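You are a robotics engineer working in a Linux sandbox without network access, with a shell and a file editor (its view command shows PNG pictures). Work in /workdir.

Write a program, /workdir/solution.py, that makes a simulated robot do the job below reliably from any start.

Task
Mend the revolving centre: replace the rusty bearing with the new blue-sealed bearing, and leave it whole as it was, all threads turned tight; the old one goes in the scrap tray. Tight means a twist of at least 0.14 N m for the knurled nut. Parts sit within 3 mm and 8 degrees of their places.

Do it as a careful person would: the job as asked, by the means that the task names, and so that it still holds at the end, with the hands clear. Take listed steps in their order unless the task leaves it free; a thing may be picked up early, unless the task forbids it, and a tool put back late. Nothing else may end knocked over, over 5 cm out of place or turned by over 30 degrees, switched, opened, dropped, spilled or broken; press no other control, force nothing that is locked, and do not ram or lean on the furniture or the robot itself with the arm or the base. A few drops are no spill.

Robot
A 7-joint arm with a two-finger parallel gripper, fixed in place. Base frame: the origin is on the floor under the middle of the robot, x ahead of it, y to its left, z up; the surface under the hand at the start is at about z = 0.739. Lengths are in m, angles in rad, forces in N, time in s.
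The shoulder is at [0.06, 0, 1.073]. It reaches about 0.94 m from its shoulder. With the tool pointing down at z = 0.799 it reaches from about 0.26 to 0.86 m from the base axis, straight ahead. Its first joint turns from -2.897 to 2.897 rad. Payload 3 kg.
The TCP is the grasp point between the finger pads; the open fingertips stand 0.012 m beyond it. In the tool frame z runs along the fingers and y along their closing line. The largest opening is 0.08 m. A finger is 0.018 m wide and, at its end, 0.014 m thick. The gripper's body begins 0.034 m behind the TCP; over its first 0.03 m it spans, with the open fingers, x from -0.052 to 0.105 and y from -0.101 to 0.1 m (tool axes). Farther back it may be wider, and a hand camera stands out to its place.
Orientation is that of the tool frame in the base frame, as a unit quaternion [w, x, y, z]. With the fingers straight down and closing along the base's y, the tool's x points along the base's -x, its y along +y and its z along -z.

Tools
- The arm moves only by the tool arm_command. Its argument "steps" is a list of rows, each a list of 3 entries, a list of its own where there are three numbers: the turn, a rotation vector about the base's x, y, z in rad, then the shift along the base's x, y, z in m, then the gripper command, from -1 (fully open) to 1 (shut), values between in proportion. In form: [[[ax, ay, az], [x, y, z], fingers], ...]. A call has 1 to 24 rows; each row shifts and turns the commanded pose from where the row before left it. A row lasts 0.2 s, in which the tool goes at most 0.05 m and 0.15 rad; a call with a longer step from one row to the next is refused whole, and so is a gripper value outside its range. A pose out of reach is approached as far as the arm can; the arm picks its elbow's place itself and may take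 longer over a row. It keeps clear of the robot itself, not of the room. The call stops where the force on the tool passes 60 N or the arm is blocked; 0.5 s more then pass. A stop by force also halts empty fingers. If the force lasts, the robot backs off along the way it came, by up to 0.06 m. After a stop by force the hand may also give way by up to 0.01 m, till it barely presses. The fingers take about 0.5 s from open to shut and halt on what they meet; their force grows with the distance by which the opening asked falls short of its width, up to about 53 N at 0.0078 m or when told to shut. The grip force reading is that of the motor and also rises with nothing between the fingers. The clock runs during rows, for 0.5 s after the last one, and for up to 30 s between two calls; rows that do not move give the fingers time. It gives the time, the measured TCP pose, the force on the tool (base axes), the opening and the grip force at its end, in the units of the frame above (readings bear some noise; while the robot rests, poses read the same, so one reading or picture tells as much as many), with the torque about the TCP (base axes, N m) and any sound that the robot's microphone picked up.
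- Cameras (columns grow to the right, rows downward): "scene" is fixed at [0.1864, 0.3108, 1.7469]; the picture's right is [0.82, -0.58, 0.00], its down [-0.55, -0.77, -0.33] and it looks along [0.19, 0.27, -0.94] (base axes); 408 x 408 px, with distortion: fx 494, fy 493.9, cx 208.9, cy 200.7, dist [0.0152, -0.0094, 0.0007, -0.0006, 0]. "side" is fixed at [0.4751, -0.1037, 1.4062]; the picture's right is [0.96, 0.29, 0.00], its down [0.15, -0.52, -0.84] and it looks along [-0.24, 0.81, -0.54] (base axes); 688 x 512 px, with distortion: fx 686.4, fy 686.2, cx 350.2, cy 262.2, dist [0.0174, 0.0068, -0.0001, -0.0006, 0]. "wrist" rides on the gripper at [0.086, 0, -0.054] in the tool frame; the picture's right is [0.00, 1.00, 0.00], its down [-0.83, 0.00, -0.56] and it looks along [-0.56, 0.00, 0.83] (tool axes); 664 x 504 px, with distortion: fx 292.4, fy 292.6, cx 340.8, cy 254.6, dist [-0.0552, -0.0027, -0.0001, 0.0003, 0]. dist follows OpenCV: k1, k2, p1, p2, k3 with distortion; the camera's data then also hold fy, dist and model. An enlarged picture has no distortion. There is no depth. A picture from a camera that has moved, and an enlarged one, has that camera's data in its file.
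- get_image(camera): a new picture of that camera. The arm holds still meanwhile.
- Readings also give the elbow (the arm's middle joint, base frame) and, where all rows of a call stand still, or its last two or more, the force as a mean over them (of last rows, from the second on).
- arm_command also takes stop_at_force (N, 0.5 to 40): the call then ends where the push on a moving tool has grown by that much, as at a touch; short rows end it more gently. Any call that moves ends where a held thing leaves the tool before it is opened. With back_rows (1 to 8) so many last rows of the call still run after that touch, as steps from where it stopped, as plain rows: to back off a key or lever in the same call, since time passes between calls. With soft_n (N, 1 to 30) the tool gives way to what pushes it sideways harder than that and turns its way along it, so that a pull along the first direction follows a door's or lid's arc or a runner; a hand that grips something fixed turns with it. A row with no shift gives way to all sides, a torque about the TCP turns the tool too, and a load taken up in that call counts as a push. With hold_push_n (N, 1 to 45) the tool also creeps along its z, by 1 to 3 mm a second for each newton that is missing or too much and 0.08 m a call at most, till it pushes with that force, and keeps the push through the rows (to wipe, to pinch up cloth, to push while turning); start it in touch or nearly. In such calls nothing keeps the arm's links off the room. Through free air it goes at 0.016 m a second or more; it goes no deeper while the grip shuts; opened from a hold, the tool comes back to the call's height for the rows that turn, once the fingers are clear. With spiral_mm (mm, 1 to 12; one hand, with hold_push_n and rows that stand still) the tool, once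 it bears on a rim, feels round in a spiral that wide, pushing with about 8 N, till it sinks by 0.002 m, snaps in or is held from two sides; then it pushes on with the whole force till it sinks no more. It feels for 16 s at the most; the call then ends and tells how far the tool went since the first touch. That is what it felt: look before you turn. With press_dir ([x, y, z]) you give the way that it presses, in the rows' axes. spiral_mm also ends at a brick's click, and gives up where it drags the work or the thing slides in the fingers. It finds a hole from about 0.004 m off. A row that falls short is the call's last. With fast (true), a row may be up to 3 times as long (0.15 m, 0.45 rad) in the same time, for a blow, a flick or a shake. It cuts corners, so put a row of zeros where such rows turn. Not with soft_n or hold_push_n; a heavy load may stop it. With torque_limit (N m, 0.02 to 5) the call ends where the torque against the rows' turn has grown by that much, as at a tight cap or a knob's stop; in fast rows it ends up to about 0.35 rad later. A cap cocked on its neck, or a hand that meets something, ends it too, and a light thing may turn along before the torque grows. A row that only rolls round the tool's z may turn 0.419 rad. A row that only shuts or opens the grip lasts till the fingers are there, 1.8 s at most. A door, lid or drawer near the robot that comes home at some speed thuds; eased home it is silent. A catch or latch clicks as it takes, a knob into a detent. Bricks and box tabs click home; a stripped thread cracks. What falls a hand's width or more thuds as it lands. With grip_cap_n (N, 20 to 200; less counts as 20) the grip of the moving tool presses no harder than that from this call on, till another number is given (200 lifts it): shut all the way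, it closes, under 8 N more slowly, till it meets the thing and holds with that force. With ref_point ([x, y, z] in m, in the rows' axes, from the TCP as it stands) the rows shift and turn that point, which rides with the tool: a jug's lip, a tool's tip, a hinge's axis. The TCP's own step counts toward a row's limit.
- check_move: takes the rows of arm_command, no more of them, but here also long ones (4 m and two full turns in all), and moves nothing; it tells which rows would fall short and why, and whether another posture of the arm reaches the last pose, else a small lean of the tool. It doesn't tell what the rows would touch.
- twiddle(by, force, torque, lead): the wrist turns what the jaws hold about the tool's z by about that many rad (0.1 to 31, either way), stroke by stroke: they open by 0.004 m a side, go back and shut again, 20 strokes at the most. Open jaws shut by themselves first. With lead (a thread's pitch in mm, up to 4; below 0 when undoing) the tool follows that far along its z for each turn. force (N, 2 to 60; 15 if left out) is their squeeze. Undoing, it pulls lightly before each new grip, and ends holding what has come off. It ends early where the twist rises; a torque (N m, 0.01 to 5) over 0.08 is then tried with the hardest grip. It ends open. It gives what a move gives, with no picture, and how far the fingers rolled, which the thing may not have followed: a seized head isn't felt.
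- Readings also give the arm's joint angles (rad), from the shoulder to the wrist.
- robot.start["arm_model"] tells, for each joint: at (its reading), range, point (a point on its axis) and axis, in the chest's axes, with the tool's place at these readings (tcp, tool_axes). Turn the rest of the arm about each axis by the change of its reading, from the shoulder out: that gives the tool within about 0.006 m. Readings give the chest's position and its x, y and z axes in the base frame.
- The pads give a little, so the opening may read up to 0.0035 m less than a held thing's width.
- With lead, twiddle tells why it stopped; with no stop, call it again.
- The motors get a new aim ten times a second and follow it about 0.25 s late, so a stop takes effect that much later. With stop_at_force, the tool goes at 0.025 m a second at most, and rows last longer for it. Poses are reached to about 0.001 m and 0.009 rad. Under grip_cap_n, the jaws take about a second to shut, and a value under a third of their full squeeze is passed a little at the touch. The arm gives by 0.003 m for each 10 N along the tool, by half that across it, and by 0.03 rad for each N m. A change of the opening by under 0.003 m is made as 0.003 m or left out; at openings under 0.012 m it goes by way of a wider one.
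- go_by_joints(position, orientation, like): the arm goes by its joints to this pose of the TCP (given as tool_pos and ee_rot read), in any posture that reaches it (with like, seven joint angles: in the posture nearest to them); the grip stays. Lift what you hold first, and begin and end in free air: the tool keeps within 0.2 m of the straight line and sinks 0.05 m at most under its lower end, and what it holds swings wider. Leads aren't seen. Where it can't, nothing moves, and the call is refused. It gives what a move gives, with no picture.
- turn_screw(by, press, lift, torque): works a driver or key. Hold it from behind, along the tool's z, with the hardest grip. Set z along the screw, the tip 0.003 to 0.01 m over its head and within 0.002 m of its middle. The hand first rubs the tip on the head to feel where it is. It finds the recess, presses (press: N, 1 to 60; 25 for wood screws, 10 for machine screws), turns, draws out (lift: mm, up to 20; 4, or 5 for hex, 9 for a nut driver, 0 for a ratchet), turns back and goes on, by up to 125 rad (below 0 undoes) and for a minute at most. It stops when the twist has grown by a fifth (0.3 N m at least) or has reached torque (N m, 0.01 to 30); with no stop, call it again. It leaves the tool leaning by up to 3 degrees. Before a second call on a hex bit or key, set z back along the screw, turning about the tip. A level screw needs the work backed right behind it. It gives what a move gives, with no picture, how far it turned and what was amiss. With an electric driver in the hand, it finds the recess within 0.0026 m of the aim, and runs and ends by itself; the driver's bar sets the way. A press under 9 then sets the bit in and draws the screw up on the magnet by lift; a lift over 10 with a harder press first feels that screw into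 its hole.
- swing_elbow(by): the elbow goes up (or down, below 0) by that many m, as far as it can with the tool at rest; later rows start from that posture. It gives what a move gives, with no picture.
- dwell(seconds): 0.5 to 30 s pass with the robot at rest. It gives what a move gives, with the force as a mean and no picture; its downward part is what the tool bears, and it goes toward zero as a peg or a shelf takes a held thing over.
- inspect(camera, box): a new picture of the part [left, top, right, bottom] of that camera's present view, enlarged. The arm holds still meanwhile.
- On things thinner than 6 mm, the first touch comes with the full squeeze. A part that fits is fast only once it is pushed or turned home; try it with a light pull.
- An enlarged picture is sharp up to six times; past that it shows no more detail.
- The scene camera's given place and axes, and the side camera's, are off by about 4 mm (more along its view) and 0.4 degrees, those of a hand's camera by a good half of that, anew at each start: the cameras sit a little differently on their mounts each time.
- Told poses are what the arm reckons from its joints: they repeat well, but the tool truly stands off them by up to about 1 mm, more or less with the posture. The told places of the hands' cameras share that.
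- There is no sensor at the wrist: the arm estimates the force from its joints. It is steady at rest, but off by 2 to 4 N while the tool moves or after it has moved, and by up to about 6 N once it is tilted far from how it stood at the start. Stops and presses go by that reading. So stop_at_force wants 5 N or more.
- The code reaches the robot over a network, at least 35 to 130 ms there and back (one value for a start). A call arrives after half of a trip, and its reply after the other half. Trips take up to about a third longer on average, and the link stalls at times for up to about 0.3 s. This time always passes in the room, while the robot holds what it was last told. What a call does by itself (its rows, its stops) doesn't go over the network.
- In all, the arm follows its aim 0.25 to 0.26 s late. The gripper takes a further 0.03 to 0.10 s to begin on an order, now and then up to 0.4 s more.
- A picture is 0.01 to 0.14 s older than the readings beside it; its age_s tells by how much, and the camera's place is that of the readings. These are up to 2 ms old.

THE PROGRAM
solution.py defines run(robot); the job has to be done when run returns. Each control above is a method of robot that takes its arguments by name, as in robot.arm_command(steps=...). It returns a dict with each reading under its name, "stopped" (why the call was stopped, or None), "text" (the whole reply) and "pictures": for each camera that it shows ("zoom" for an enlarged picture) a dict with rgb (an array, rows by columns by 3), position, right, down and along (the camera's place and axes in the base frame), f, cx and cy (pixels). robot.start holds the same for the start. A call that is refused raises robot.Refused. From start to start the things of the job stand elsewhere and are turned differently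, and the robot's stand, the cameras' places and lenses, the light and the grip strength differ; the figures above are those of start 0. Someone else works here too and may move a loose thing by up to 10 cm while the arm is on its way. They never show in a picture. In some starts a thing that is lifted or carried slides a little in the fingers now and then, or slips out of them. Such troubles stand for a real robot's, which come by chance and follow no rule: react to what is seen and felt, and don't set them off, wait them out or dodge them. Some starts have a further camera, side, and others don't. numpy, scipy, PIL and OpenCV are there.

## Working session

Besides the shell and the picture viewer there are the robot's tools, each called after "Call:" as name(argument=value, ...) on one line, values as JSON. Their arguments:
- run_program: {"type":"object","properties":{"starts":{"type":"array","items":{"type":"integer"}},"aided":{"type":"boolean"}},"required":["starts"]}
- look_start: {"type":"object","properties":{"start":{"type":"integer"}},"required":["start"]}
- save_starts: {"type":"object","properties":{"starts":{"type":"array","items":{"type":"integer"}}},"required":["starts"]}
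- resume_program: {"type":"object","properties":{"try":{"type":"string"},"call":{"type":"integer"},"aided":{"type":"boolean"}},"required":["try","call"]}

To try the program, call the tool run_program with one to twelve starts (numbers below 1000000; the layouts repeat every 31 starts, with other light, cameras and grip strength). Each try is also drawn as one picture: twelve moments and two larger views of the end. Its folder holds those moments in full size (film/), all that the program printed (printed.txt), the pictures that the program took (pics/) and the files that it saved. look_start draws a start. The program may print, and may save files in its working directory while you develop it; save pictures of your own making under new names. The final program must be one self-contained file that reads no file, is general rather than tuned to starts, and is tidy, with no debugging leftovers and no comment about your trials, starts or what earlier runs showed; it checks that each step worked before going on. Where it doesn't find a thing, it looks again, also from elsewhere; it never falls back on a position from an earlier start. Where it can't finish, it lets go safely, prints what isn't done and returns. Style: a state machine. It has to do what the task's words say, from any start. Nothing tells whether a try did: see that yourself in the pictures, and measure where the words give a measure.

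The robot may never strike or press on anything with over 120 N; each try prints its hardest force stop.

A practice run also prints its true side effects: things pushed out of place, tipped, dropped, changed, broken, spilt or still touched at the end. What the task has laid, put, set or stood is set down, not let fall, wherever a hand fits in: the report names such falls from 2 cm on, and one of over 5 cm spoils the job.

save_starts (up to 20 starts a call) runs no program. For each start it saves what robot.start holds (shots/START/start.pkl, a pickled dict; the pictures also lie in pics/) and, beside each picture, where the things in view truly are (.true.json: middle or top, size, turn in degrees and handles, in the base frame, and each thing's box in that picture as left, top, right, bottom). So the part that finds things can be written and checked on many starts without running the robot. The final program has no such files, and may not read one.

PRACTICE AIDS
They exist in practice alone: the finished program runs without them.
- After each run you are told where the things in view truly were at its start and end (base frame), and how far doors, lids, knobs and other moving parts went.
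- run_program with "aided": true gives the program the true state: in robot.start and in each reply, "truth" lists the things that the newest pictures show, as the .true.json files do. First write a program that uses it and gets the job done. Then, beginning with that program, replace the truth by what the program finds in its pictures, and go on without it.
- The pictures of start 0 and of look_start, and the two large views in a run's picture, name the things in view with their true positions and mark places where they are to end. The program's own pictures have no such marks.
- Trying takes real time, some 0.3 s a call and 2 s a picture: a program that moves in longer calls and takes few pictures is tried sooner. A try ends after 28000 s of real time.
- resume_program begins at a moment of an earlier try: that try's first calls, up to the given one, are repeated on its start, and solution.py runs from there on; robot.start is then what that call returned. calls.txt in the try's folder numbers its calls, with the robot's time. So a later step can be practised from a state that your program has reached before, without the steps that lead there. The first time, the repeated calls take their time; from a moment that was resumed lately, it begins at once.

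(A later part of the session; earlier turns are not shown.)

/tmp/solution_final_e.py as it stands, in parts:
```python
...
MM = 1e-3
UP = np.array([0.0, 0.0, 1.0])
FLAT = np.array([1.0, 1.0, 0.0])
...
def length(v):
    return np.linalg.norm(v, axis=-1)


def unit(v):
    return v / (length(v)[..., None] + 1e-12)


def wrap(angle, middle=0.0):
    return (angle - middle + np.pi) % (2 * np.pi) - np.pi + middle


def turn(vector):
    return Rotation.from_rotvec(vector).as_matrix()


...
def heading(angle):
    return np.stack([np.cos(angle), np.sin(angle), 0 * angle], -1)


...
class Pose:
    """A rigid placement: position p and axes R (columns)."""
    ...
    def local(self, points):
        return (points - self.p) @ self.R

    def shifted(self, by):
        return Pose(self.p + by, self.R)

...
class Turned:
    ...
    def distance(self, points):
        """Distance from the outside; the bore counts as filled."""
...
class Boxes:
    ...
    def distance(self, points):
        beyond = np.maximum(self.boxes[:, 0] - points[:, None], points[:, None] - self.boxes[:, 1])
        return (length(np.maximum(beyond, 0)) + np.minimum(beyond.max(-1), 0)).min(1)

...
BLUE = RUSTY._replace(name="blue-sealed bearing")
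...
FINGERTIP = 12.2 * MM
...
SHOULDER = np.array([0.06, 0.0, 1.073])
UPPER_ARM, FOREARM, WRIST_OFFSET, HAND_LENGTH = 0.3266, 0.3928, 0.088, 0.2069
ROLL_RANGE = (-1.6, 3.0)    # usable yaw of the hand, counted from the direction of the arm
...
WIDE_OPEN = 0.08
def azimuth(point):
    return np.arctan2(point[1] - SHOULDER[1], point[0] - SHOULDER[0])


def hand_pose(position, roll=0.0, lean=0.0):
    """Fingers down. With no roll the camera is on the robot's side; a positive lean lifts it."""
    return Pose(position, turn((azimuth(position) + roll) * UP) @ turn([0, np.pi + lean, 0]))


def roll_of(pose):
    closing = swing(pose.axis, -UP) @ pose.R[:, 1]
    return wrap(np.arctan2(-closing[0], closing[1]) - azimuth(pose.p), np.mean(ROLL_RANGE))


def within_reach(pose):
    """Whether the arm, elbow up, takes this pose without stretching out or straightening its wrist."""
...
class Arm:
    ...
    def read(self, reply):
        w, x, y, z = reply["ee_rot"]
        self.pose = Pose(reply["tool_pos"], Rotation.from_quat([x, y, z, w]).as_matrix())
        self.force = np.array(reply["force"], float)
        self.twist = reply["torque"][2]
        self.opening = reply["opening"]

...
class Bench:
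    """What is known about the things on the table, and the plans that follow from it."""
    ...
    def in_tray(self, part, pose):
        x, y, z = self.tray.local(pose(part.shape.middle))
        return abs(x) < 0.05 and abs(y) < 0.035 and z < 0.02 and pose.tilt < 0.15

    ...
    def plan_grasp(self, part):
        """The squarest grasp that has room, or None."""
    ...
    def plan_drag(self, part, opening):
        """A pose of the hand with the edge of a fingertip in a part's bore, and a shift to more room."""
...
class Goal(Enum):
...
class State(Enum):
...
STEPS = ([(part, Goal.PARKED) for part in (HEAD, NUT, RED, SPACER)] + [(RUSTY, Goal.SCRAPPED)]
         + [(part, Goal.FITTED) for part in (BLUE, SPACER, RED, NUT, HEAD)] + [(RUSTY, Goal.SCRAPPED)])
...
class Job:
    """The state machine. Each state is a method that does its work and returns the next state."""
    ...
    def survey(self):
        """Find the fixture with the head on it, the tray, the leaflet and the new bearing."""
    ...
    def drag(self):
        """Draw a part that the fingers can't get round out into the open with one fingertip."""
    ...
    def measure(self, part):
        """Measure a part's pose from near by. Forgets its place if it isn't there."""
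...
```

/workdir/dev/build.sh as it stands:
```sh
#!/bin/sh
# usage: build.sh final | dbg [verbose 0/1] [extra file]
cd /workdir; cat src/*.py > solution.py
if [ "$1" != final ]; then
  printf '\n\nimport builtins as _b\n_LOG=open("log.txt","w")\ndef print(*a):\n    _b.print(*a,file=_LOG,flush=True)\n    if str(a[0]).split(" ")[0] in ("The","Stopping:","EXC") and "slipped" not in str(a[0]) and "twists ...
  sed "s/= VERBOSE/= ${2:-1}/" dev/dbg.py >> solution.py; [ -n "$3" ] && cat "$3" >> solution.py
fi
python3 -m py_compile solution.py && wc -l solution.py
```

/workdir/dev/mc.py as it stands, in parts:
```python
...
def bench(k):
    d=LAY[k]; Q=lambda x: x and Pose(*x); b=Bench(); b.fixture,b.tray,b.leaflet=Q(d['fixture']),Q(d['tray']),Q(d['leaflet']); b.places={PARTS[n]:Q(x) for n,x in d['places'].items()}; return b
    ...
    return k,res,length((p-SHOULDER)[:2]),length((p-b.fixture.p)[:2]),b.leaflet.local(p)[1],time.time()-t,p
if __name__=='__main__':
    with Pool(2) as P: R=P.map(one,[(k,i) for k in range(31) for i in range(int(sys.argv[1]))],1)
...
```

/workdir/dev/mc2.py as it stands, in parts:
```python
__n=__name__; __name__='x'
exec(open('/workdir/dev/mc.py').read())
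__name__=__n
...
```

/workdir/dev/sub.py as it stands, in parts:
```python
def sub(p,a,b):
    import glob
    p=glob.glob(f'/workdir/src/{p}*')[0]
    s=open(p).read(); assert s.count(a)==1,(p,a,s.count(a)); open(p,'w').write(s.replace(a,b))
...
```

View /workdir/m.png

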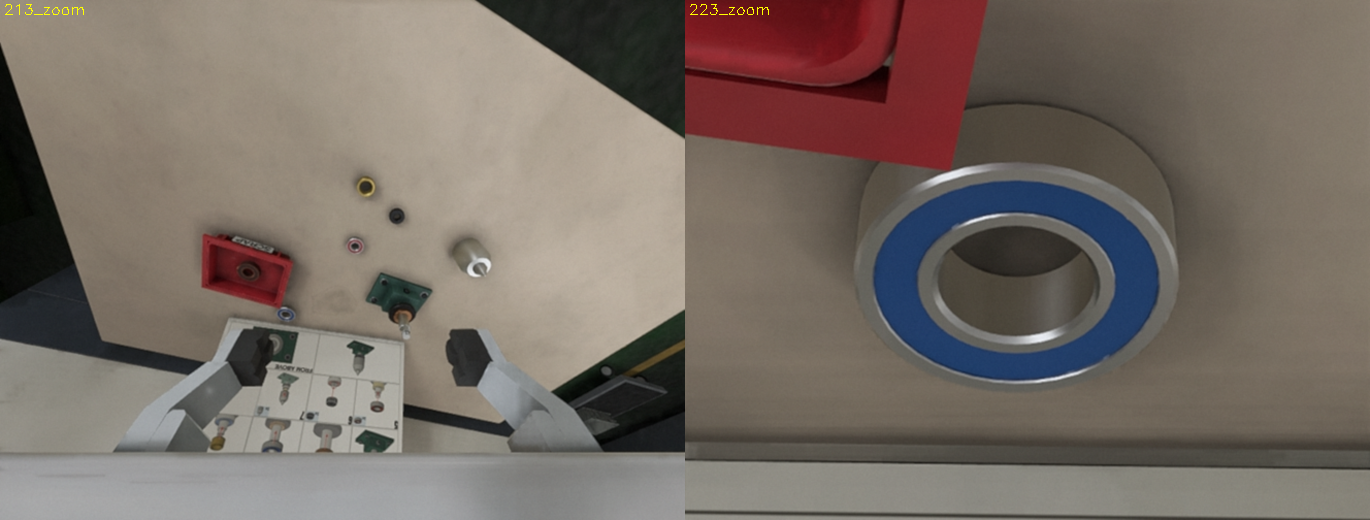

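```bash
cd /workdir && cat > dev/mc3.py <<'EOF'
__n=__name__; __name__='x'
exec(open('/workdir/dev/mc.py').read())
__name__=__n
def span_of(pose):
    forearm = heading(azimuth(pose.p))
    for _ in range(4):
        across = unit(forearm - (forearm @ pose.axis) * pose.axis)
        span = pose.p - HAND_LENGTH * pose.axis - WRIST_OFFSET * across - SHOULDER
        bend = np.arccos(min(1.0, (span @ span + FOREARM ** 2 - UPPER_ARM ** 2) / (2 * length(span) * FOREARM)))
        forearm = turn(bend * unit(np.cross(UP, span))) @ unit(span)
    roll = wrap(np.arctan2(-across @ pose.R[:, 1], -across @ pose.R[:, 0]), np.mean(ROLL_RANGE))
    return length(span), forearm@pose.axis, roll
def cases(n):
    out=[]
    for k in range(31):
      for i in range(n):
        b=bench(k); r=np.random.default_rng(k*1000+i); p0=b.places[BLUE].p*FLAT+b.table*UP
        while True:
            p=p0+r.uniform(.04,.1)*heading(np.array(r.uniform(0,7)))
            if b.distance((p+.006*UP)[None],BLUE)[0]>.025 and b.leaflet.local(p)[1]<0 and not b.in_tray(BLUE,Pose(p)): break
        if length((p-SHOULDER)[:2])>0.858: out.append((k,p))
    b=bench(26); out.append((26,np.array([0.408,0.79,b.table])))
    return sorted(out,key=lambda c:length((c[1]-SHOULDER)[:2]))
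def two(c):
    k,p=c; b=bench(k); b.places[BLUE]=Pose(p); top=p+.012*UP; H=[]
    for opening,roll,lean,bank,side in product((.08,.024),np.arange(-1.8,3.5,.15),np.arange(-9,10)*.1,(0,.15,.3),(-1,1)):
        if abs(lean)<.2: continue
        edge=np.array([9*MM*np.sign(lean),side*(opening/2+7*MM),-FINGERTIP])
        for sg in ((1,-1) if bank else (1,)):
            h=hand_pose(top,roll,lean)@Pose([0,0,0],turn([sg*bank,0,0]))@Pose(edge)
            if bank and h(np.array([-edge[0],edge[1],FINGERTIP]))[2]<top[2]: continue
            s,w,r=span_of(h)
            if s<0.74 and ROLL_RANGE[0]-.2<r<ROLL_RANGE[1]+.3: H.append((s,w,opening,roll,lean,bank,side,h))
    H.sort(key=lambda x:x[0]); res=[]
    for nobank in (1,0):
        for x in H:
            if nobank and x[5]: continue
            room=b.room(x[7],x[2],BLUE)
            if room>2*MM: res.append('span %.3f wr %.2f op %.3f roll %.2f lean %.1f bank %.2f side %d'%x[:7]+' room %.0f'%(room*1e3)); break
        else: res.append('-')
    return '%d reach %.3f | '%(k,length((p-SHOULDER)[:2]))+' | '.join(res)
if __name__=='__main__':
    with Pool(2) as P:
        for r in P.imap(two,cases(20)): print(r,flush=True)
EOF
time python3 dev/mc3.py
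```

```text
6 reach 0.859 | span 0.676 wr 0.94 op 0.080 roll 2.70 lean 0.8 bank 0.00 side 1 room 6 | span 0.676 wr 0.94 op 0.080 roll 2.70 lean 0.8 bank 0.00 side 1 room 6
26 reach 0.860 | span 0.695 wr 0.87 op 0.024 roll 2.85 lean 0.6 bank 0.00 side 1 room 4 | span 0.686 wr 0.80 op 0.080 roll 2.85 lean 0.7 bank 0.30 side 1 room 3
2 reach 0.861 | span 0.682 wr 0.94 op 0.080 roll 2.85 lean 0.7 bank 0.00 side 1 room 10 | span 0.678 wr 0.93 op 0.080 roll 3.45 lean 0.9 bank 0.15 side -1 room 9
26 reach 0.863 | span 0.700 wr 0.62 op 0.080 roll 0.90 lean -0.5 bank 0.00 side 1 room 7 | span 0.697 wr 0.89 op 0.080 roll -0.15 lean -0.6 bank 0.30 side 1 room 4
2 reach 0.866 | span 0.685 wr 0.97 op 0.080 roll 2.85 lean 0.8 bank 0.00 side 1 room 4 | span 0.684 wr 0.90 op 0.080 roll 3.00 lean 0.8 bank 0.30 side 1 room 3
6 reach 0.867 | span 0.679 wr 0.89 op 0.080 roll 2.55 lean 0.9 bank 0.00 side 1 room 7 | span 0.679 wr 0.89 op 0.080 roll 2.55 lean 0.9 bank 0.00 side 1 room 7
2 reach 0.868 | span 0.686 wr 0.97 op 0.080 roll 2.85 lean 0.8 bank 0.00 side 1 room 5 | span 0.686 wr 0.90 op 0.080 roll 3.00 lean 0.8 bank 0.30 side 1 room 7
26 reach 0.869 | span 0.695 wr 0.98 op 0.024 roll 3.15 lean 0.8 bank 0.00 side -1 room 2 | span 0.685 wr 0.92 op 0.080 roll 3.00 lean 0.9 bank 0.30 side 1 room 5
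2 reach 0.870 | span 0.687 wr 0.70 op 0.080 roll 2.25 lean 0.9 bank 0.00 side 1 room 7 | span 0.683 wr 0.85 op 0.080 roll 2.85 lean 0.9 bank 0.30 side 1 room 5
26 reach 0.870 | span 0.702 wr 0.73 op 0.080 roll 0.60 lean -0.5 bank 0.00 side 1 room 7 | span 0.701 wr 0.84 op 0.080 roll -0.00 lean -0.6 bank 0.30 side -1 room 4
6 reach 0.873 | span 0.683 wr 0.89 op 0.080 roll 2.55 lean 0.9 bank 0.00 side 1 room 3 | span 0.683 wr 0.89 op 0.080 roll 2.55 lean 0.9 bank 0.00 side 1 room 3
2 reach 0.873 | span 0.689 wr 0.90 op 0.080 roll 2.70 lean 0.7 bank 0.00 side 1 room 9 | span 0.688 wr 0.92 op 0.080 roll 3.00 lean 0.9 bank 0.30 side 1 room 5
2 reach 0.873 | span 0.690 wr 0.90 op 0.080 roll 2.70 lean 0.7 bank 0.00 side 1 room 5 | span 0.689 wr 0.91 op 0.080 roll 2.85 lean 0.8 bank 0.15 side 1 room 4
17 reach 0.874 | span 0.713 wr 0.84 op 0.080 roll 3.15 lean 0.6 bank 0.00 side -1 room 6 | span 0.713 wr 0.84 op 0.080 roll 3.15 lean 0.6 bank 0.00 side -1 room 6
6 reach 0.875 | span 0.685 wr 0.89 op 0.080 roll 2.55 lean 0.9 bank 0.00 side 1 room 7 | span 0.685 wr 0.89 op 0.080 roll 2.55 lean 0.9 bank 0.00 side 1 room 7
17 reach 0.878 | span 0.716 wr 0.82 op 0.080 roll 3.15 lean 0.6 bank 0.00 side -1 room 8 | span 0.716 wr 0.82 op 0.080 roll 3.15 lean 0.6 bank 0.00 side -1 room 8
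17 reach 0.879 | span 0.693 wr 0.93 op 0.080 roll 2.70 lean 0.8 bank 0.00 side 1 room 13 | span 0.693 wr 0.93 op 0.080 roll 2.70 lean 0.8 bank 0.00 side 1 room 13
17 reach 0.880 | span 0.711 wr 0.91 op 0.024 roll 3.15 lean 0.7 bank 0.00 side -1 room 4 | span 0.711 wr 0.91 op 0.024 roll 3.15 lean 0.7 bank 0.00 side -1 room 4
17 reach 0.884 | span 0.701 wr 0.95 op 0.080 roll 2.85 lean 0.8 bank 0.00 side 1 room 5 | span 0.701 wr 0.95 op 0.080 roll 2.85 lean 0.8 bank 0.00 side 1 room 5
6 reach 0.884 | span 0.692 wr 0.88 op 0.080 roll 2.55 lean 0.9 bank 0.00 side 1 room 7 | span 0.692 wr 0.88 op 0.080 roll 2.55 lean 0.9 bank 0.00 side 1 room 7
2 reach 0.887 | span 0.698 wr 0.92 op 0.080 roll 2.70 lean 0.8 bank 0.00 side 1 room 6 | span 0.697 wr 0.92 op 0.080 roll 2.85 lean 0.9 bank 0.15 side 1 room 7
2 reach 0.887 | span 0.698 wr 0.92 op 0.080 roll 2.70 lean 0.8 bank 0.00 side 1 room 4 | span 0.698 wr 0.84 op 0.080 roll 2.85 lean 0.9 bank 0.30 side 1 room 8
2 reach 0.890 | span 0.699 wr 0.79 op 0.080 roll 2.40 lean 0.9 bank 0.00 side 1 room 5 | span 0.699 wr 0.85 op 0.080 roll 2.70 lean 0.9 bank 0.15 side 1 room 6
17 reach 0.892 | span 0.703 wr 0.93 op 0.080 roll 2.70 lean 0.9 bank 0.00 side 1 room 7 | span 0.703 wr 0.93 op 0.080 roll 2.70 lean 0.9 bank 0.00 side 1 room 7
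17 reach 0.894 | span 0.704 wr 0.93 op 0.080 roll 2.70 lean 0.9 bank 0.00 side 1 room 7 | span 0.704 wr 0.93 op 0.080 roll 2.70 lean 0.9 bank 0.00 side 1 room 7
17 reach 0.894 | span 0.725 wr 0.84 op 0.080 roll 3.15 lean 0.7 bank 0.00 side -1 room 4 | span 0.725 wr 0.84 op 0.080 roll 3.15 lean 0.7 bank 0.00 side -1 room 4
17 reach 0.894 | span 0.717 wr 0.75 op 0.080 roll 2.70 lean 0.6 bank 0.00 side 1 room 4 | span 0.717 wr 0.75 op 0.080 roll 2.70 lean 0.6 bank 0.00 side 1 room 4
17 reach 0.898 | span 0.734 wr 0.66 op 0.080 roll 2.85 lean 0.5 bank 0.00 side 1 room 8 | span 0.730 wr 0.75 op 0.080 roll 3.15 lean 0.6 bank 0.15 side -1 room 3
17 reach 0.904 | span 0.727 wr 0.71 op 0.080 roll 2.70 lean 0.6 bank 0.00 side 1 room 3 | span 0.727 wr 0.71 op 0.080 roll 2.70 lean 0.6 bank 0.00 side 1 room 3
17 reach 0.904 | span 0.712 wr 0.92 op 0.080 roll 2.70 lean 0.9 bank 0.00 side 1 room 7 | span 0.712 wr 0.92 op 0.080 roll 2.70 lean 0.9 bank 0.00 side 1 room 7
17 reach 0.917 | span 0.739 wr 0.70 op 0.080 roll 2.70 lean 0.6 bank 0.00 side 1 room 6 | span 0.739 wr 0.70 op 0.080 roll 2.70 lean 0.6 bank 0.00 side 1 room 6
17 reach 0.926 | span 0.740 wr 0.71 op 0.080 roll 2.55 lean 0.7 bank 0.00 side 1 room 18 | span 0.737 wr 0.73 op 0.080 roll 2.70 lean 0.8 bank 0.15 side 1 room 3
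17 reach 0.931 | - | -
17 reach 0.934 | - | -
real	0m45.791s
user	1m29.537s
sys	0m0.134s
```

```bash
cd /workdir && cat dev/sub.py && python3 - <<'EOF'
import sys; sys.path.insert(0,'dev')
from sub import sub
sub('40','''    def plan_drag(self, part, opening):''','''    def plan_drag(self, part, leans, opening):''')
sub('40','''        hooks = [hand_pose(top, roll, lean) @ Pose(edge * [np.sign(lean), side, 1])
                 for roll, lean, side in product(np.arange(*ROLL_RANGE, 0.2), (-0.35, -0.22, 0.22, 0.35), (-1, 1))]
''','''        hooks = [hand_pose(top, roll, way * lean) @ Pose(edge * [way, side, 1])
                 for roll, lean, way, side in product(ROLLS, leans, (-1, 1), (-1, 1))]
''')
sub('40','''            rolls = np.arange(ROLL_RANGE[0], ROLL_RANGE[1] + 0.3, 0.2)
''','''            rolls = ROLLS
''')
sub('40','''OVER_PARTS = 0.1 ''','''ROLLS = np.arange(ROLL_RANGE[0], ROLL_RANGE[1] + 0.3, 0.2)
OVER_PARTS = 0.1 ''')
sub('50','''        """Draw a part that the fingers can't get round out into the open with one fingertip."""
        part, arm, bench = self.part, self.arm, self.bench
        for opening in (WIDE_OPEN, 0.024):
            plan = bench.plan_drag(part, opening)
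''','''        """Draw a part that the fingers can't get round out into the open with one fingertip; leaning adds reach."""
        part, arm, bench = self.part, self.arm, self.bench
        for leans, opening in product(((0.22, 0.35), (0.5, 0.6), (0.7, 0.8, 0.9)), (WIDE_OPEN, 0.024)):
            plan = bench.plan_drag(part, leans, opening)
''')
EOF
cat > dev/mc4.py <<'EOF'
__m=__name__; __name__='x'
exec(open('/workdir/dev/mc3.py').read())
__name__=__m
def three(c):
    k,p=c; b=bench(k); b.places[BLUE]=Pose(p); out='%d reach %.3f:'%(k,length((p-SHOULDER)[:2])); t=time.time()
    for _ in range(7):
        if b.plan_grasp(BLUE): return out+' GRASP cpu %.0f'%(time.time()-t)
        for leans,op in product(((0.22, 0.35), (0.5, 0.6), (0.7, 0.8, 0.9)),(WIDE_OPEN,.024)):
            plan=b.plan_drag(BLUE,leans,op)
            if plan: break
        else: return out+' NONE'
        h,s=plan; b.places[BLUE]=b.places[BLUE].shifted(s)
        out+=' [lean %.1f roll %.1f op %.2f room %.0f -> %.3f]'%(h.tilt,roll_of(h),op,b.room(h,op,BLUE)*1e3,length((b.places[BLUE].p-SHOULDER)[:2]))
    return out+' LOOP'
if __name__=='__main__':
    with Pool(2) as P:
        for r in P.imap(three,cases(40)): print(r,flush=True)
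EOF
time python3 dev/mc4.py
```

```text
def sub(p,a,b):
    import glob
    p=glob.glob(f'/workdir/src/{p}*')[0]
    s=open(p).read(); assert s.count(a)==1,(p,a,s.count(a)); open(p,'w').write(s.replace(a,b))
def cut(p,a,z,b):
    """replace from a up to (not including) z"""
    import glob
    p=glob.glob(f'/workdir/src/{p}*')[0]
    s=open(p).read(); assert s.count(a)==1,(p,a,s.count(a)); i=s.index(a); j=s.index(z,i+1) if z else len(s); open(p,'w').write(s[:i]+b+s[j:])
26 reach 0.858: [lean 0.4 roll -0.3 op 0.08 room 3 -> 0.844] GRASP cpu 2
17 reach 0.858: [lean 0.5 roll 3.1 op 0.08 room 4 -> 0.841] GRASP cpu 3
6 reach 0.858: GRASP cpu 0
6 reach 0.859: GRASP cpu 0
6 reach 0.860: GRASP cpu 0
26 reach 0.860: GRASP cpu 1
26 reach 0.861: [lean 0.4 roll 0.8 op 0.08 room 12 -> 0.853] [lean 0.3 roll 2.9 op 0.08 room 5 -> 0.838] GRASP cpu 3
2 reach 0.861: GRASP cpu 0
6 reach 0.863: GRASP cpu 0
26 reach 0.863: [lean 0.5 roll 3.1 op 0.08 room 12 -> 0.828] GRASP cpu 3
17 reach 0.863: GRASP cpu 0
26 reach 0.863: [lean 0.5 roll -0.1 op 0.08 room 9 -> 0.849] [lean 0.3 roll 2.9 op 0.08 room 11 -> 0.836] GRASP cpu 3
6 reach 0.864: GRASP cpu 0
2 reach 0.864: GRASP cpu 0
26 reach 0.864: GRASP cpu 0
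6 reach 0.865: GRASP cpu 0
2 reach 0.866: GRASP cpu 0
2 reach 0.866: GRASP cpu 0
17 reach 0.867: NONE
6 reach 0.867: GRASP cpu 0
2 reach 0.867: GRASP cpu 0
26 reach 0.868: [lean 0.6 roll 3.1 op 0.08 room 10 -> 0.849] [lean 0.4 roll 0.3 op 0.08 room 14 -> 0.804] GRASP cpu 3
2 reach 0.868: GRASP cpu 0
26 reach 0.869: GRASP cpu 0
2 reach 0.870: GRASP cpu 0
26 reach 0.870: [lean 0.5 roll -0.1 op 0.08 room 10 -> 0.855] [lean 0.3 roll 2.9 op 0.08 room 9 -> 0.843] GRASP cpu 3
17 reach 0.872: GRASP cpu 0
6 reach 0.873: GRASP cpu 0
2 reach 0.873: GRASP cpu 0
17 reach 0.873: GRASP cpu 0
2 reach 0.873: GRASP cpu 0
6 reach 0.874: GRASP cpu 0
17 reach 0.874: NONE
6 reach 0.875: GRASP cpu 0
6 reach 0.875: GRASP cpu 0
17 reach 0.878: [lean 0.7 roll 3.1 op 0.08 room 3 -> 0.878] GRASP cpu 1
17 reach 0.879: GRASP cpu 0
17 reach 0.879: [lean 0.7 roll 3.1 op 0.08 room 3 -> 0.879] [lean 0.7 roll 3.1 op 0.08 room 5 -> 0.879] NONE
2 reach 0.879: GRASP cpu 0
26 reach 0.879: NONE
26 reach 0.879: GRASP cpu 0
17 reach 0.880: NONE
17 reach 0.884: [lean 0.6 roll 2.6 op 0.08 room 5 -> 0.842] GRASP cpu 2
6 reach 0.884: GRASP cpu 0
17 reach 0.886: [lean 0.6 roll 2.6 op 0.08 room 10 -> 0.844] GRASP cpu 1
2 reach 0.887: GRASP cpu 0
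2 reach 0.887: GRASP cpu 0
2 reach 0.890: GRASP cpu 0
17 reach 0.892: [lean 0.7 roll 2.6 op 0.08 room 16 -> 0.843] GRASP cpu 1
17 reach 0.892: NONE
17 reach 0.894: [lean 0.7 roll 2.6 op 0.08 room 16 -> 0.845] GRASP cpu 1
17 reach 0.894: NONE
17 reach 0.894: NONE
17 reach 0.898: NONE
2 reach 0.898: [lean 0.8 roll 2.4 op 0.08 room 5 -> 0.874] GRASP cpu 1
17 reach 0.900: NONE
17 reach 0.904: NONE
17 reach 0.904: NONE
17 reach 0.907: NONE
17 reach 0.911: NONE
17 reach 0.917: NONE
17 reach 0.925: NONE
17 reach 0.926: NONE
17 reach 0.931: NONE
17 reach 0.934: NONE
17 reach 0.934: NONE
real	0m27.937s
user	0m53.713s
sys	0m0.104s
```

```bash
cd /workdir && cat dev/dbg.py | head -80; cat > dev/lean.py <<'EOF'

_pd = Bench.plan_drag
def _run2(s):
    s.past = [State.SURVEY, State.SURVEY]
    s.survey()
    b = s.bench
    for leans in ((0.7, 0.8, 0.9), (0.5, 0.6), (0.9,), (0.8,)):
        s.past.append(State.LOCATE)
        p0 = s.measure(BLUE)
        if p0 is None:
            print('The blue is lost'); break
        b.reachable = lambda h: within_reach(h) and h.axis @ heading(azimuth(h.p)) > 0.3
        plan = _pd(b, BLUE, leans, WIDE_OPEN)
        del b.reachable
        if not plan:
            print('The leans', leans, 'have no plan'); continue
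        Bench.plan_drag = lambda *a: plan
        try:
            s.drag()
        except Blocked:
            print('The arm is blocked')
        s.past.append(State.LOCATE)
        p1 = s.measure(BLUE)
        print('The drag: reach %.3f lean %.2f roll %.1f' % (length((p0.p - SHOULDER)[:2]), plan[0].tilt, roll_of(plan[0])), 'planned', (plan[1] * 1e3).round(), 'went', p1 and ((p1.p - p0.p) * 1e3).round())
STEPS[:] = [(BLUE, Goal.PARKED)]
Job.run = _run2
EOF
dev/build.sh dbg 1 dev/lean.py; python3 -c "print([ (k,[n for n in range(1158,1300) if n%31==k][:3]) for k in (2,6,8,17,26)], 577215%31, 1102%31)"
```

```text
# ======================================================================= development only
import pickle as _pk, time as _time, traceback as _tb
np.set_printoptions(precision=1, suppress=True, linewidth=200)
_G = dict(n=0, T={}, t=0.0, job=None, calls=0)
_NAMES = {'head': 'centre head', 'spacer': 'bearing spacer'}
_VERBOSE = VERBOSE
class _Spy:
    def __init__(s, r): s.r = r; s.start = r.start; s.Refused = r.Refused; s.note(r.start)
    def note(s, rep):
        for t in rep.get('truth') or []: _G['T'][t['name']] = dict(t, at=rep.get('t', _G['t']))
        _G['t'] = rep.get('t', _G['t'])
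    def __getattr__(s, k):
        def f(**kw):
            rep = getattr(s.r, k)(**kw); s.note(rep); _G['calls'] += 1
            if k == 'inspect': _G['pic'] = rep['pictures']['zoom']; return rep
            ex = [x for x in rep['text'].split('\n') if x.split(':')[0] not in ('t','tool_pos','ee_rot','force','torque','opening','grasp_force','joint angles','elbow','chest position','chest axes','mean force',"joints allow a turn about the tool's z of")]
            if 'tool_pos' in rep and (ex or _VERBOSE):
                j = _G['job']; O = j.bench.fixture.p if j and j.bench.fixture else 0
                print('     .', _G['calls'], k[:7], len(kw.get('steps', [])), 't%.1f' % rep['t'], (np.array(rep['tool_pos']) - O) * 1e3, 'lag', (j.arm.aim.p - rep['tool_pos']) * 1e3, 'F', np.array(rep['force']), 'Tz %.2f' % rep['torque'][2], 'o%.1f g%.0f' % (rep['opening'] * 1e3, rep['grasp_force']), 'j', np.array(rep['joint angles']), ' | '.join(ex).replace("the force on the tool changed by as much as was asked; the commanded pose now lies on the row's line, as far along as the tool got", 'TOUCH'))
            return rep
        return f
def _truth(part):
    t = _G['T'].get(_NAMES.get(part.name, part.name)); j = _G['job']
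    return '' if not t or not j.bench.fixture else f"true {(np.array(t['centre']) - j.bench.fixture.p) * 1e3} tilt {t['tilt']} @{t['at']:.0f}"
_look = Eyes.look
def _look2(s, point=None, radius=None, camera='wrist'):
    v = _look(s, point, radius, camera); _G['n'] += 1; v.n = _G['n']; b = _G['job'].bench
    P = lambda p: p and (p.p, p.R)
    d = dict(_G['pic']); d['rgb'] = cv2.imencode('.jpg', np.asarray(d['rgb'])[:, :, ::-1], [1, 97])[1]
    _pk.dump(dict(pic=d, camera=P(v.camera), tool=P(v.tool), hidden=np.packbits(v.hidden), T=dict(_G['T']), cam=camera, wide=point is None, opening=s.arm.opening, fixture=P(b.fixture), tray=P(b.tray), leaflet=P(b.leaflet), places={k.name: P(p) for k, p in b.places.items()}, part=_G['job'].steps and _G['job'].part.name), open(f'v{v.n:03d}.pkl', 'wb'))
    return v
Eyes.look = _look2
_match = match
def match(shape, view, guesses, shifts, slack):
    t = _time.process_time(); f = _match(shape, view, guesses, shifts, slack); j = _G['job']
    O = j.bench.fixture.p if j.bench.fixture else 0
    im = (np.sqrt(view.rgb[:, :, ::-1]) * 16).astype(np.uint8).copy()
    for p in view.trace(shape, f.pose)[1]: cv2.circle(im, tuple(np.round(p).astype(int).tolist()), 1, (0, 255, 0), -1)
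    cv2.putText(im, '%.2f' % f.score, (560, 30), 0, 1, (0, 255, 255), 2); cv2.imwrite(f'f{view.n:03d}.jpg', im)
    mid = f.pose(getattr(shape, 'middle', np.zeros(3)))
    print(f'   fit v{view.n} {_tb.extract_stack()[-2].name} {f.score:.2f} mid', (mid - O) * 1e3, 'tilt %.1f' % np.degrees(f.pose.tilt), 'tool', view.tool.local(f.pose.p) * 1e3 if view.tool else '', _truth(j.part), 'cpu %.1f' % (_time.process_time() - t))
    return f
_mc = match_colour
def match_colour(view, *a, **k):
    f = _mc(view, *a, **k); n = _tb.extract_stack()[-2].name
    t = _G['T'].get(dict(find_tray='scrap tray', find_leaflet='centre leaflet', find_fixture='centre head').get(n))
    print(f'   col v{view.n} {n} {f.score:.2f}', f.pose and (f.pose(np.array([0, .0965 * (n == 'find_leaflet'), 0])) * 1e3, round(np.degrees(np.arctan2(f.pose.R[1, 0], f.pose.R[0, 0])))), t and (t['centre'], t['yaw']))
    return f
for _s in State:
    if _s is not State.DONE:
        def _w(fn, name):
            def g(self):
                print(f"{name} t={_G['t']:.0f} c={_G['calls']} cpu={_time.process_time():.0f}", self.steps and (self.part.name + ' ' + self.goal.name + ' ' + _truth(self.part)))
                return fn(self)
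            return g
        setattr(Job, _s.name.lower(), _w(getattr(Job, _s.name.lower()), _s.name))
def run(robot):
    j = _G['job'] = Job(_Spy(robot))
    try: j.run()
    except Exception: print('EXC', _tb.format_exc())
    print('END t=%.0f' % _G['t'], 'left', len(j.steps), 'fixture', j.bench.fixture and j.bench.fixture.p * 1e3)
    for p in (HEAD, NUT, RED, SPACER, BLUE, RUSTY): print('  ', p.name, _truth(p))
1599 solution.py
[(2, [1180, 1211, 1242]), (6, [1184, 1215, 1246]), (8, [1186, 1217, 1248]), (17, [1164, 1195, 1226]), (26, [1173, 1204, 1235])] 26 17
```

Call:
run_program(starts=[2,6,8,17,26,1137,1155,1152], aided=true)

```text
start 2: the program ran to its end; ended at 91 s after 57 calls; force stops 0; side effects: none; picture: runs/058_start2/film.png
truly, at the start (base frame, m): blue-sealed bearing middle [0.499, 0.701, 0.745], turned -61.0 degrees; centre head middle [0.486, 0.581, 0.847], turned -56.0 degrees; scrap top [0.688, 0.356, 0.745], turned -56.0 degrees
truly, at the end (base frame, m): blue-sealed bearing middle [0.363, 0.683, 0.745], turned -62.0 degrees; centre head middle [0.486, 0.581, 0.847], turned -56.0 degrees; scrap top [0.688, 0.356, 0.745], turned -56.0 degrees; centre leaflet middle [0.664, 0.749, 0.872], turned -63.0 degrees
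The drag: reach 0.827 lean 0.80 roll 2.4 planned [-50.   0.   0.] went [-48.   0.  -0.]
The drag: reach 0.803 lean 0.50 roll -0.8 planned [-46. -19.   0.] went [-41. -19.   0.]
The drag: reach 0.767 lean 0.90 roll 2.2 planned [-50.   0.   0.] went [-47.  -0.   0.]
The leans (0.8,) have no plan

start 6: the program ran to its end; ended at 66 s after 40 calls; force stops 0; side effects: none; picture: runs/058_start6/film.png
truly, at the start (base frame, m): blue-sealed bearing middle [0.507, 0.679, 0.745], turned 47.0 degrees; centre head middle [0.367, 0.689, 0.846], turned -49.0 degrees; scrap top [0.309, 0.554, 0.745], turned -118.0 degrees
truly, at the end (base frame, m): thrust washer middle [0.367, 0.689, 0.803], turned -49.0 degrees; blue-sealed bearing middle [0.49, 0.588, 0.745], turned 44.0 degrees; centre head middle [0.367, 0.689, 0.846], turned -49.0 degrees; scrap top [0.309, 0.554, 0.745], turned -118.0 degrees; scrap tray middle [0.309, 0.554, 0.756], turned -118.0 degrees; centre leaflet middle [0.586, 0.888, 0.871], turned -50.0 degrees
The drag: reach 0.812 lean 0.70 roll 2.4 planned [ -0. -50.   0.] went [  0. -47.   0.]
The drag: reach 0.774 lean 0.60 roll 2.2 planned [-19. -46.   0.] went [-17. -44.  -0.]
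The leans (0.9,) have no plan
The leans (0.8,) have no plan

start 8: the program ran to its end; ended at 35 s after 25 calls; force stops 0; side effects: none; picture: runs/058_start8/film.png
truly, at the start (base frame, m): blue-sealed bearing middle [0.424, 0.691, 0.739], turned -31.0 degrees; centre head middle [0.335, 0.677, 0.841], turned -32.0 degrees; scrap top [0.609, 0.55, 0.739], turned -32.0 degrees
truly, at the end (base frame, m): blue-sealed bearing middle [0.444, 0.65, 0.739], turned -28.0 degrees; centre head middle [0.335, 0.677, 0.841], turned -32.0 degrees; scrap top [0.609, 0.55, 0.739], turned -32.0 degrees; scrap tray middle [0.609, 0.55, 0.751], turned -32.0 degrees; centre leaflet middle [0.402, 0.936, 0.866], turned -42.0 degrees
The leans (0.7, 0.8, 0.9) have no plan
The drag: reach 0.781 lean 0.50 roll 0.5 planned [ 19. -46.   0.] went [ 20. -41.   0.]
The leans (0.9,) have no plan
The leans (0.8,) have no plan

start 17: the program ran to its end; ended at 42 s after 31 calls; force stops 0; side effects: none; picture: runs/058_start17/film.png
truly, at the start (base frame, m): blue-sealed bearing middle [0.139, 0.841, 0.739], turned -137.0 degrees; centre head middle [0.107, 0.774, 0.84], turned -32.0 degrees; scrap top [0.383, 0.65, 0.739], turned -32.0 degrees
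truly, at the end (base frame, m): blue-sealed bearing middle [0.139, 0.841, 0.739], turned -137.0 degrees; centre head middle [0.107, 0.774, 0.84], turned -32.0 degrees; scrap top [0.383, 0.65, 0.739], turned -32.0 degrees; centre leaflet middle [0.235, 1.008, 0.865], turned -27.0 degrees; scrap tray middle [0.383, 0.65, 0.75], turned -32.0 degrees
The leans (0.7, 0.8, 0.9) have no plan
The leans (0.5, 0.6) have no plan
The leans (0.9,) have no plan
The leans (0.8,) have no plan

start 26: the program ran to its end; ended at 57 s after 39 calls; force stops 0; side effects: none; picture: runs/058_start26/film.png
truly, at the start (base frame, m): blue-sealed bearing middle [0.348, 0.759, 0.741], turned 49.0 degrees; centre head middle [0.155, 0.794, 0.842], turned -34.0 degrees; scrap top [0.425, 0.657, 0.741], turned -34.0 degrees
truly, at the end (base frame, m): thrust washer middle [0.155, 0.794, 0.799], turned -35.0 degrees; blue-sealed bearing middle [0.327, 0.739, 0.741], turned 50.0 degrees; centre head middle [0.155, 0.793, 0.842], turned -40.0 degrees; scrap top [0.425, 0.657, 0.741], turned -34.0 degrees; scrap tray middle [0.425, 0.657, 0.752], turned -34.0 degrees; centre leaflet middle [0.393, 0.951, 0.868], turned -25.0 degrees
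The drag: reach 0.811 lean 0.70 roll 2.4 planned [-18. -18.   0.] went [-11. -16.  -0.]
The drag: reach 0.793 lean 0.50 roll 0.5 planned [-46. -19.   0.] went [-11.  -3.  -0.]
The leans (0.9,) have no plan
The leans (0.8,) have no plan

start 1137: the program ran to its end; ended at 44 s after 27 calls; force stops 0; side effects: none; picture: runs/058_start1137/film.png
truly, at the start (base frame, m): blue-sealed bearing middle [0.419, 0.67, 0.742], turned -98.0 degrees; centre head middle [0.302, 0.757, 0.843], turned -44.0 degrees; scrap top [0.545, 0.577, 0.742], turned -44.0 degrees
truly, at the end (base frame, m): thrust washer middle [0.302, 0.757, 0.8], turned -44.0 degrees; blue-sealed bearing middle [0.389, 0.636, 0.742], turned -99.0 degrees; centre head middle [0.302, 0.757, 0.843], turned -44.0 degrees; scrap top [0.545, 0.577, 0.742], turned -44.0 degrees; scrap tray middle [0.545, 0.577, 0.753], turned -44.0 degrees; centre leaflet middle [0.482, 0.938, 0.868], turned -41.0 degrees
The drag: reach 0.760 lean 0.70 roll 2.2 planned [-35. -35.   0.] went [-30. -34.   0.]
The leans (0.5, 0.6) have no plan
The leans (0.9,) have no plan
The leans (0.8,) have no plan

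start 1155: the program ran to its end; ended at 33 s after 26 calls; force stops 0; side effects: none; picture: runs/058_start1155/film.png
truly, at the start (base frame, m): blue-sealed bearing middle [0.424, 0.691, 0.739], turned -31.0 degrees; centre head middle [0.335, 0.677, 0.841], turned -32.0 degrees; scrap top [0.609, 0.55, 0.739], turned -32.0 degrees
truly, at the end (base frame, m): blue-sealed bearing middle [0.444, 0.65, 0.739], turned -30.0 degrees; centre head middle [0.335, 0.677, 0.841], turned -32.0 degrees; scrap top [0.609, 0.55, 0.739], turned -32.0 degrees; scrap tray middle [0.609, 0.55, 0.751], turned -32.0 degrees; centre leaflet middle [0.402, 0.936, 0.866], turned -42.0 degrees
The leans (0.7, 0.8, 0.9) have no plan
The drag: reach 0.781 lean 0.50 roll 0.5 planned [ 19. -46.   0.] went [ 20. -41.  -0.]
The leans (0.9,) have no plan
The leans (0.8,) have no plan

start 1152: the program ran to its end; ended at 45 s after 30 calls; force stops 0; side effects: none; picture: runs/058_start1152/film.png
truly, at the start (base frame, m): blue-sealed bearing middle [0.36, 0.683, 0.743], turned -170.0 degrees; centre head middle [0.234, 0.767, 0.845], turned -40.0 degrees; scrap top [0.489, 0.605, 0.743], turned -40.0 degrees
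truly, at the end (base frame, m): blue-sealed bearing middle [0.328, 0.648, 0.743], turned -177.0 degrees; centre head middle [0.234, 0.767, 0.845], turned -40.0 degrees; scrap top [0.489, 0.605, 0.743], turned -40.0 degrees; scrap tray middle [0.489, 0.605, 0.755], turned -40.0 degrees; centre leaflet middle [0.298, 0.976, 0.87], turned -45.0 degrees
The drag: reach 0.745 lean 0.70 roll 2.2 planned [-35. -35.   0.] went [-32. -35.   0.]
The leans (0.5, 0.6) have no plan
The leans (0.9,) have no plan
The leans (0.8,) have no plan
```

```bash
cd /workdir && cut -c1-250 runs/058_start26/log.txt | tail -42; ls runs/058_start26/film
```

```text
     . 11 arm_com 11 t13.0 [183.  -62.5  99.8] lag [-0.9  0.2  0.2] F [-0.2 -0.1 -0.8] Tz -0.14 o80.0 g0 j [ 1.1  1.1  0.2  1.  -0.2  1.1  0.1] 
     . 12 arm_com 4 t14.4 [183.  -62.6  81.5] lag [-0.9  0.3  0.4] F [0.5 0.  1. ] Tz 0.04 o80.0 g0 j [ 1.1  1.1  0.2  1.  -0.2  1.   0.1] 
   fit v6 fits_near_by 0.88 mid [192.  -34.2   6.7] tilt 0.1 tool [-29.5   1.2  81. ] true [192.6 -34.    6.2] tilt 0 @14 cpu 0.3
DRAG t=14 c=13 cpu=4 blue-sealed bearing PARKED true [192.6 -34.    6.2] tilt 0 @14
     . 14 arm_com 24 t21.0 [171.5   6.7 100.5] lag [-1.5  0.7 -0.5] F [-0.9  1.   0.9] Tz -0.12 o80.0 g0 j [ 1.3  1.1  0.1  1.  -1.   0.7 -1.6] 
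     . 15 arm_com 2 t22.0 [171.5   6.6 100.4] lag [-1.5  0.8 -0.4] F [-0.9  1.   0.8] Tz -0.12 o80.0 g0 j [ 1.2  1.1  0.1  1.  -1.   0.7 -1.6] 
     . 16 arm_com 13 t25.1 [170.9   6.8  40.3] lag [-0.9  0.6 -0.5] F [-2.1  0.8  0.3] Tz -0.02 o80.0 g0 j [ 1.3  1.3  0.1  0.9 -1.   0.7 -1.6] 
     . 17 arm_com 1 t25.9 [170.9   6.8  40.2] lag [-1.5  1.  -0.8] F [-2.1  0.9  0.1] Tz -0.05 o80.0 g0 j [ 1.3  1.3  0.1  0.9 -1.   0.7 -1.6] 
     . 18 arm_com 1 t26.7 [170.4   8.   39.6] lag [-1.  -0.2 -0.1] F [-2.7  0.1 -0.6] Tz -0.05 o80.0 g0 j [ 1.3  1.3  0.1  0.9 -1.   0.7 -1.6] 
     . 19 arm_com 1 t27.5 [170.    7.2  39.8] lag [-0.2 -0.2  0.1] F [-1.5  0.5 -1.6] Tz -0.02 o80.0 g0 j [ 1.3  1.3  0.1  0.9 -1.   0.7 -1.6] 
     . 20 arm_com 1 t28.3 [169.7   7.3  39.9] lag [ 0.4  0.2 -0.1] F [-1.2  0.2 -1.3] Tz -0.07 o80.0 g0 j [ 1.3  1.3  0.1  0.9 -1.   0.7 -1.6] 
     . 21 arm_com 9 t30.7 [169.5   7.5  23.5] lag [ 0.5 -0.1 -0.2] F [0.2 2.  0.1] Tz -0.07 o80.0 g0 j [ 1.3  1.3  0.1  0.9 -1.   0.7 -1.6] 
     . 22 arm_com 5 t32.3 [155.2  -9.9  25. ] lag [-2.8 -0.4 -1.7] F [5.  5.7 3.1] Tz -0.42 o79.9 g0 j [ 1.3  1.2  0.   1.1 -1.   0.6 -1.5] 
     . 23 arm_com 2 t33.3 [154.9  -9.1  65.5] lag [ 0.3 -0.8 -0.5] F [-1.   0.7 -0.6] Tz -0.06 o80.0 g0 j [ 1.3  1.1  0.1  1.1 -1.   0.7 -1.5] 
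     . 24 arm_com 24 t38.8 [178.  -51.7  83.3] lag [-0.2  0.2 -0.6] F [-0.2  1.3 -0.9] Tz 0.03 o80.0 g0 j [ 1.1  1.2  0.2  0.9 -0.2  1.1  0.1] 
     . 25 arm_com 1 t39.6 [177.9 -51.6  83.4] lag [-0.1  0.1 -0.7] F [ 0.1  1.3 -0.6] Tz 0.02 o80.0 g0 j [ 1.1  1.2  0.2  0.9 -0.2  1.1  0.1] 
   fit v7 fits_near_by 0.90 mid [181.4 -50.2   6.6] tilt 0.1 tool [-3.  -2.9 82.9] true [181.6 -50.    6.2] tilt 0 @40 cpu 0.4
The drag: reach 0.811 lean 0.70 roll 2.4 planned [-18. -18.   0.] went [-11. -16.  -0.]
     . 27 arm_com 3 t41.3 [181.4 -49.8  83.7] lag [ 0.1 -0.3 -1. ] F [-0.1  1.3 -1. ] Tz 0.03 o80.0 g0 j [ 1.1  1.2  0.2  0.8 -0.2  1.1  0. ] 
   fit v8 fits_near_by 0.90 mid [181.5 -50.4   6.8] tilt 0.1 tool [-0.1 -0.5 83.1] true [181.6 -50.    6.2] tilt 0 @41 cpu 0.4
DRAG t=41 c=28 cpu=6 blue-sealed bearing PARKED true [181.6 -50.    6.2] tilt 0 @41
     . 29 arm_com 10 t45.1 [135.3 -59.2  40.5] lag [ 0.2 -0.5 -0.7] F [-1.1  1.   0. ] Tz -0.04 o80.0 g0 j [ 0.9  1.   0.5  1.5 -0.2  0.3 -0.6] 
     . 30 arm_com 1 t45.9 [135.3 -59.3  39.4] lag [ 0.3 -0.7 -0. ] F [-0.9  0.7  0.4] Tz -0.05 o80.0 g0 j [ 0.9  1.1  0.5  1.5 -0.2  0.3 -0.6] 
     . 31 arm_com 9 t48.2 [135.5 -59.6  23.3] lag [-0.  -0.1  0. ] F [-0.8  0.8  0.3] Tz 0.01 o80.0 g0 j [ 0.9  1.1  0.4  1.5 -0.2  0.2 -0.6] 
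     . 32 arm_com 11 t49.7 [125.6 -63.8  23.6] lag [-36.3 -15.   -0.3] F [-0.9  2.9  0.3] Tz 0.02 o80.0 g0 j [ 0.9  1.1  0.4  1.5 -0.2  0.2 -0.6] stopped in row 4: TOUCH
     . 33 arm_com 2 t50.7 [125.1 -63.5  64.2] lag [ 0.5 -0.3 -0.6] F [-0.3  0.2 -0.5] Tz 0.02 o80.0 g0 j [ 0.8  1.   0.5  1.6 -0.2  0.3 -0.6] 
     . 34 arm_com 10 t53.3 [172.1 -54.3  82.6] lag [-0.4 -0.2  0.3] F [-0.1  0.9 -0.1] Tz -0.03 o80.0 g0 j [ 1.1  1.1  0.1  0.9 -0.1  1.1  0. ] 
   fit v9 fits_near_by 0.85 mid [170.8 -53.7   6.5] tilt 0.1 tool [-0.5  0.9 81.9] true [171.6 -54.    6.2] tilt 0 @53 cpu 0.3
The drag: reach 0.793 lean 0.50 roll 0.5 planned [-46. -19.   0.] went [-11.  -3.  -0.]
     . 36 arm_com 3 t55.0 [171.2 -52.8  82.8] lag [-0.4 -0.9 -0.3] F [0.6 0.8 0.3] Tz 0.02 o80.0 g0 j [ 1.1  1.1  0.1  0.9 -0.1  1.1  0. ] 
   fit v10 fits_near_by 0.86 mid [171.  -53.7   6.8] tilt 0.1 tool [ 0.7 -0.4 82. ] true [171.6 -54.    6.2] tilt 0 @55 cpu 0.3
The leans (0.9,) have no plan
     . 38 arm_com 3 t56.8 [171.2 -52.8  82.7] lag [-0.2 -0.9  0.1] F [0.6 0.8 0.3] Tz 0.01 o80.0 g0 j [ 1.1  1.1  0.1  0.9 -0.1  1.1  0. ] 
   fit v11 fits_near_by 0.86 mid [171.  -53.7   6.8] tilt 0.1 tool [ 0.6 -0.4 82. ] true [171.6 -54.    6.2] tilt 0 @57 cpu 0.4
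The leans (0.8,) have no plan
END t=57 left 1 fixture [155.4 793.  734.8]
   head true [ -0.4  -0.  107.2] tilt 0 @57
   knurled nut 
   red-sealed bearing 
   spacer 
   blue-sealed bearing true [171.6 -54.    6.2] tilt 0 @57
   rusty bearing 
00_0s.png
01_6s.png
02_13s.png
03_21s.png
04_27s.png
05_32s.png
06_32s.png
07_39s.png
08_45s.png
09_51s.png
10_57s.png
11_57s.png
```

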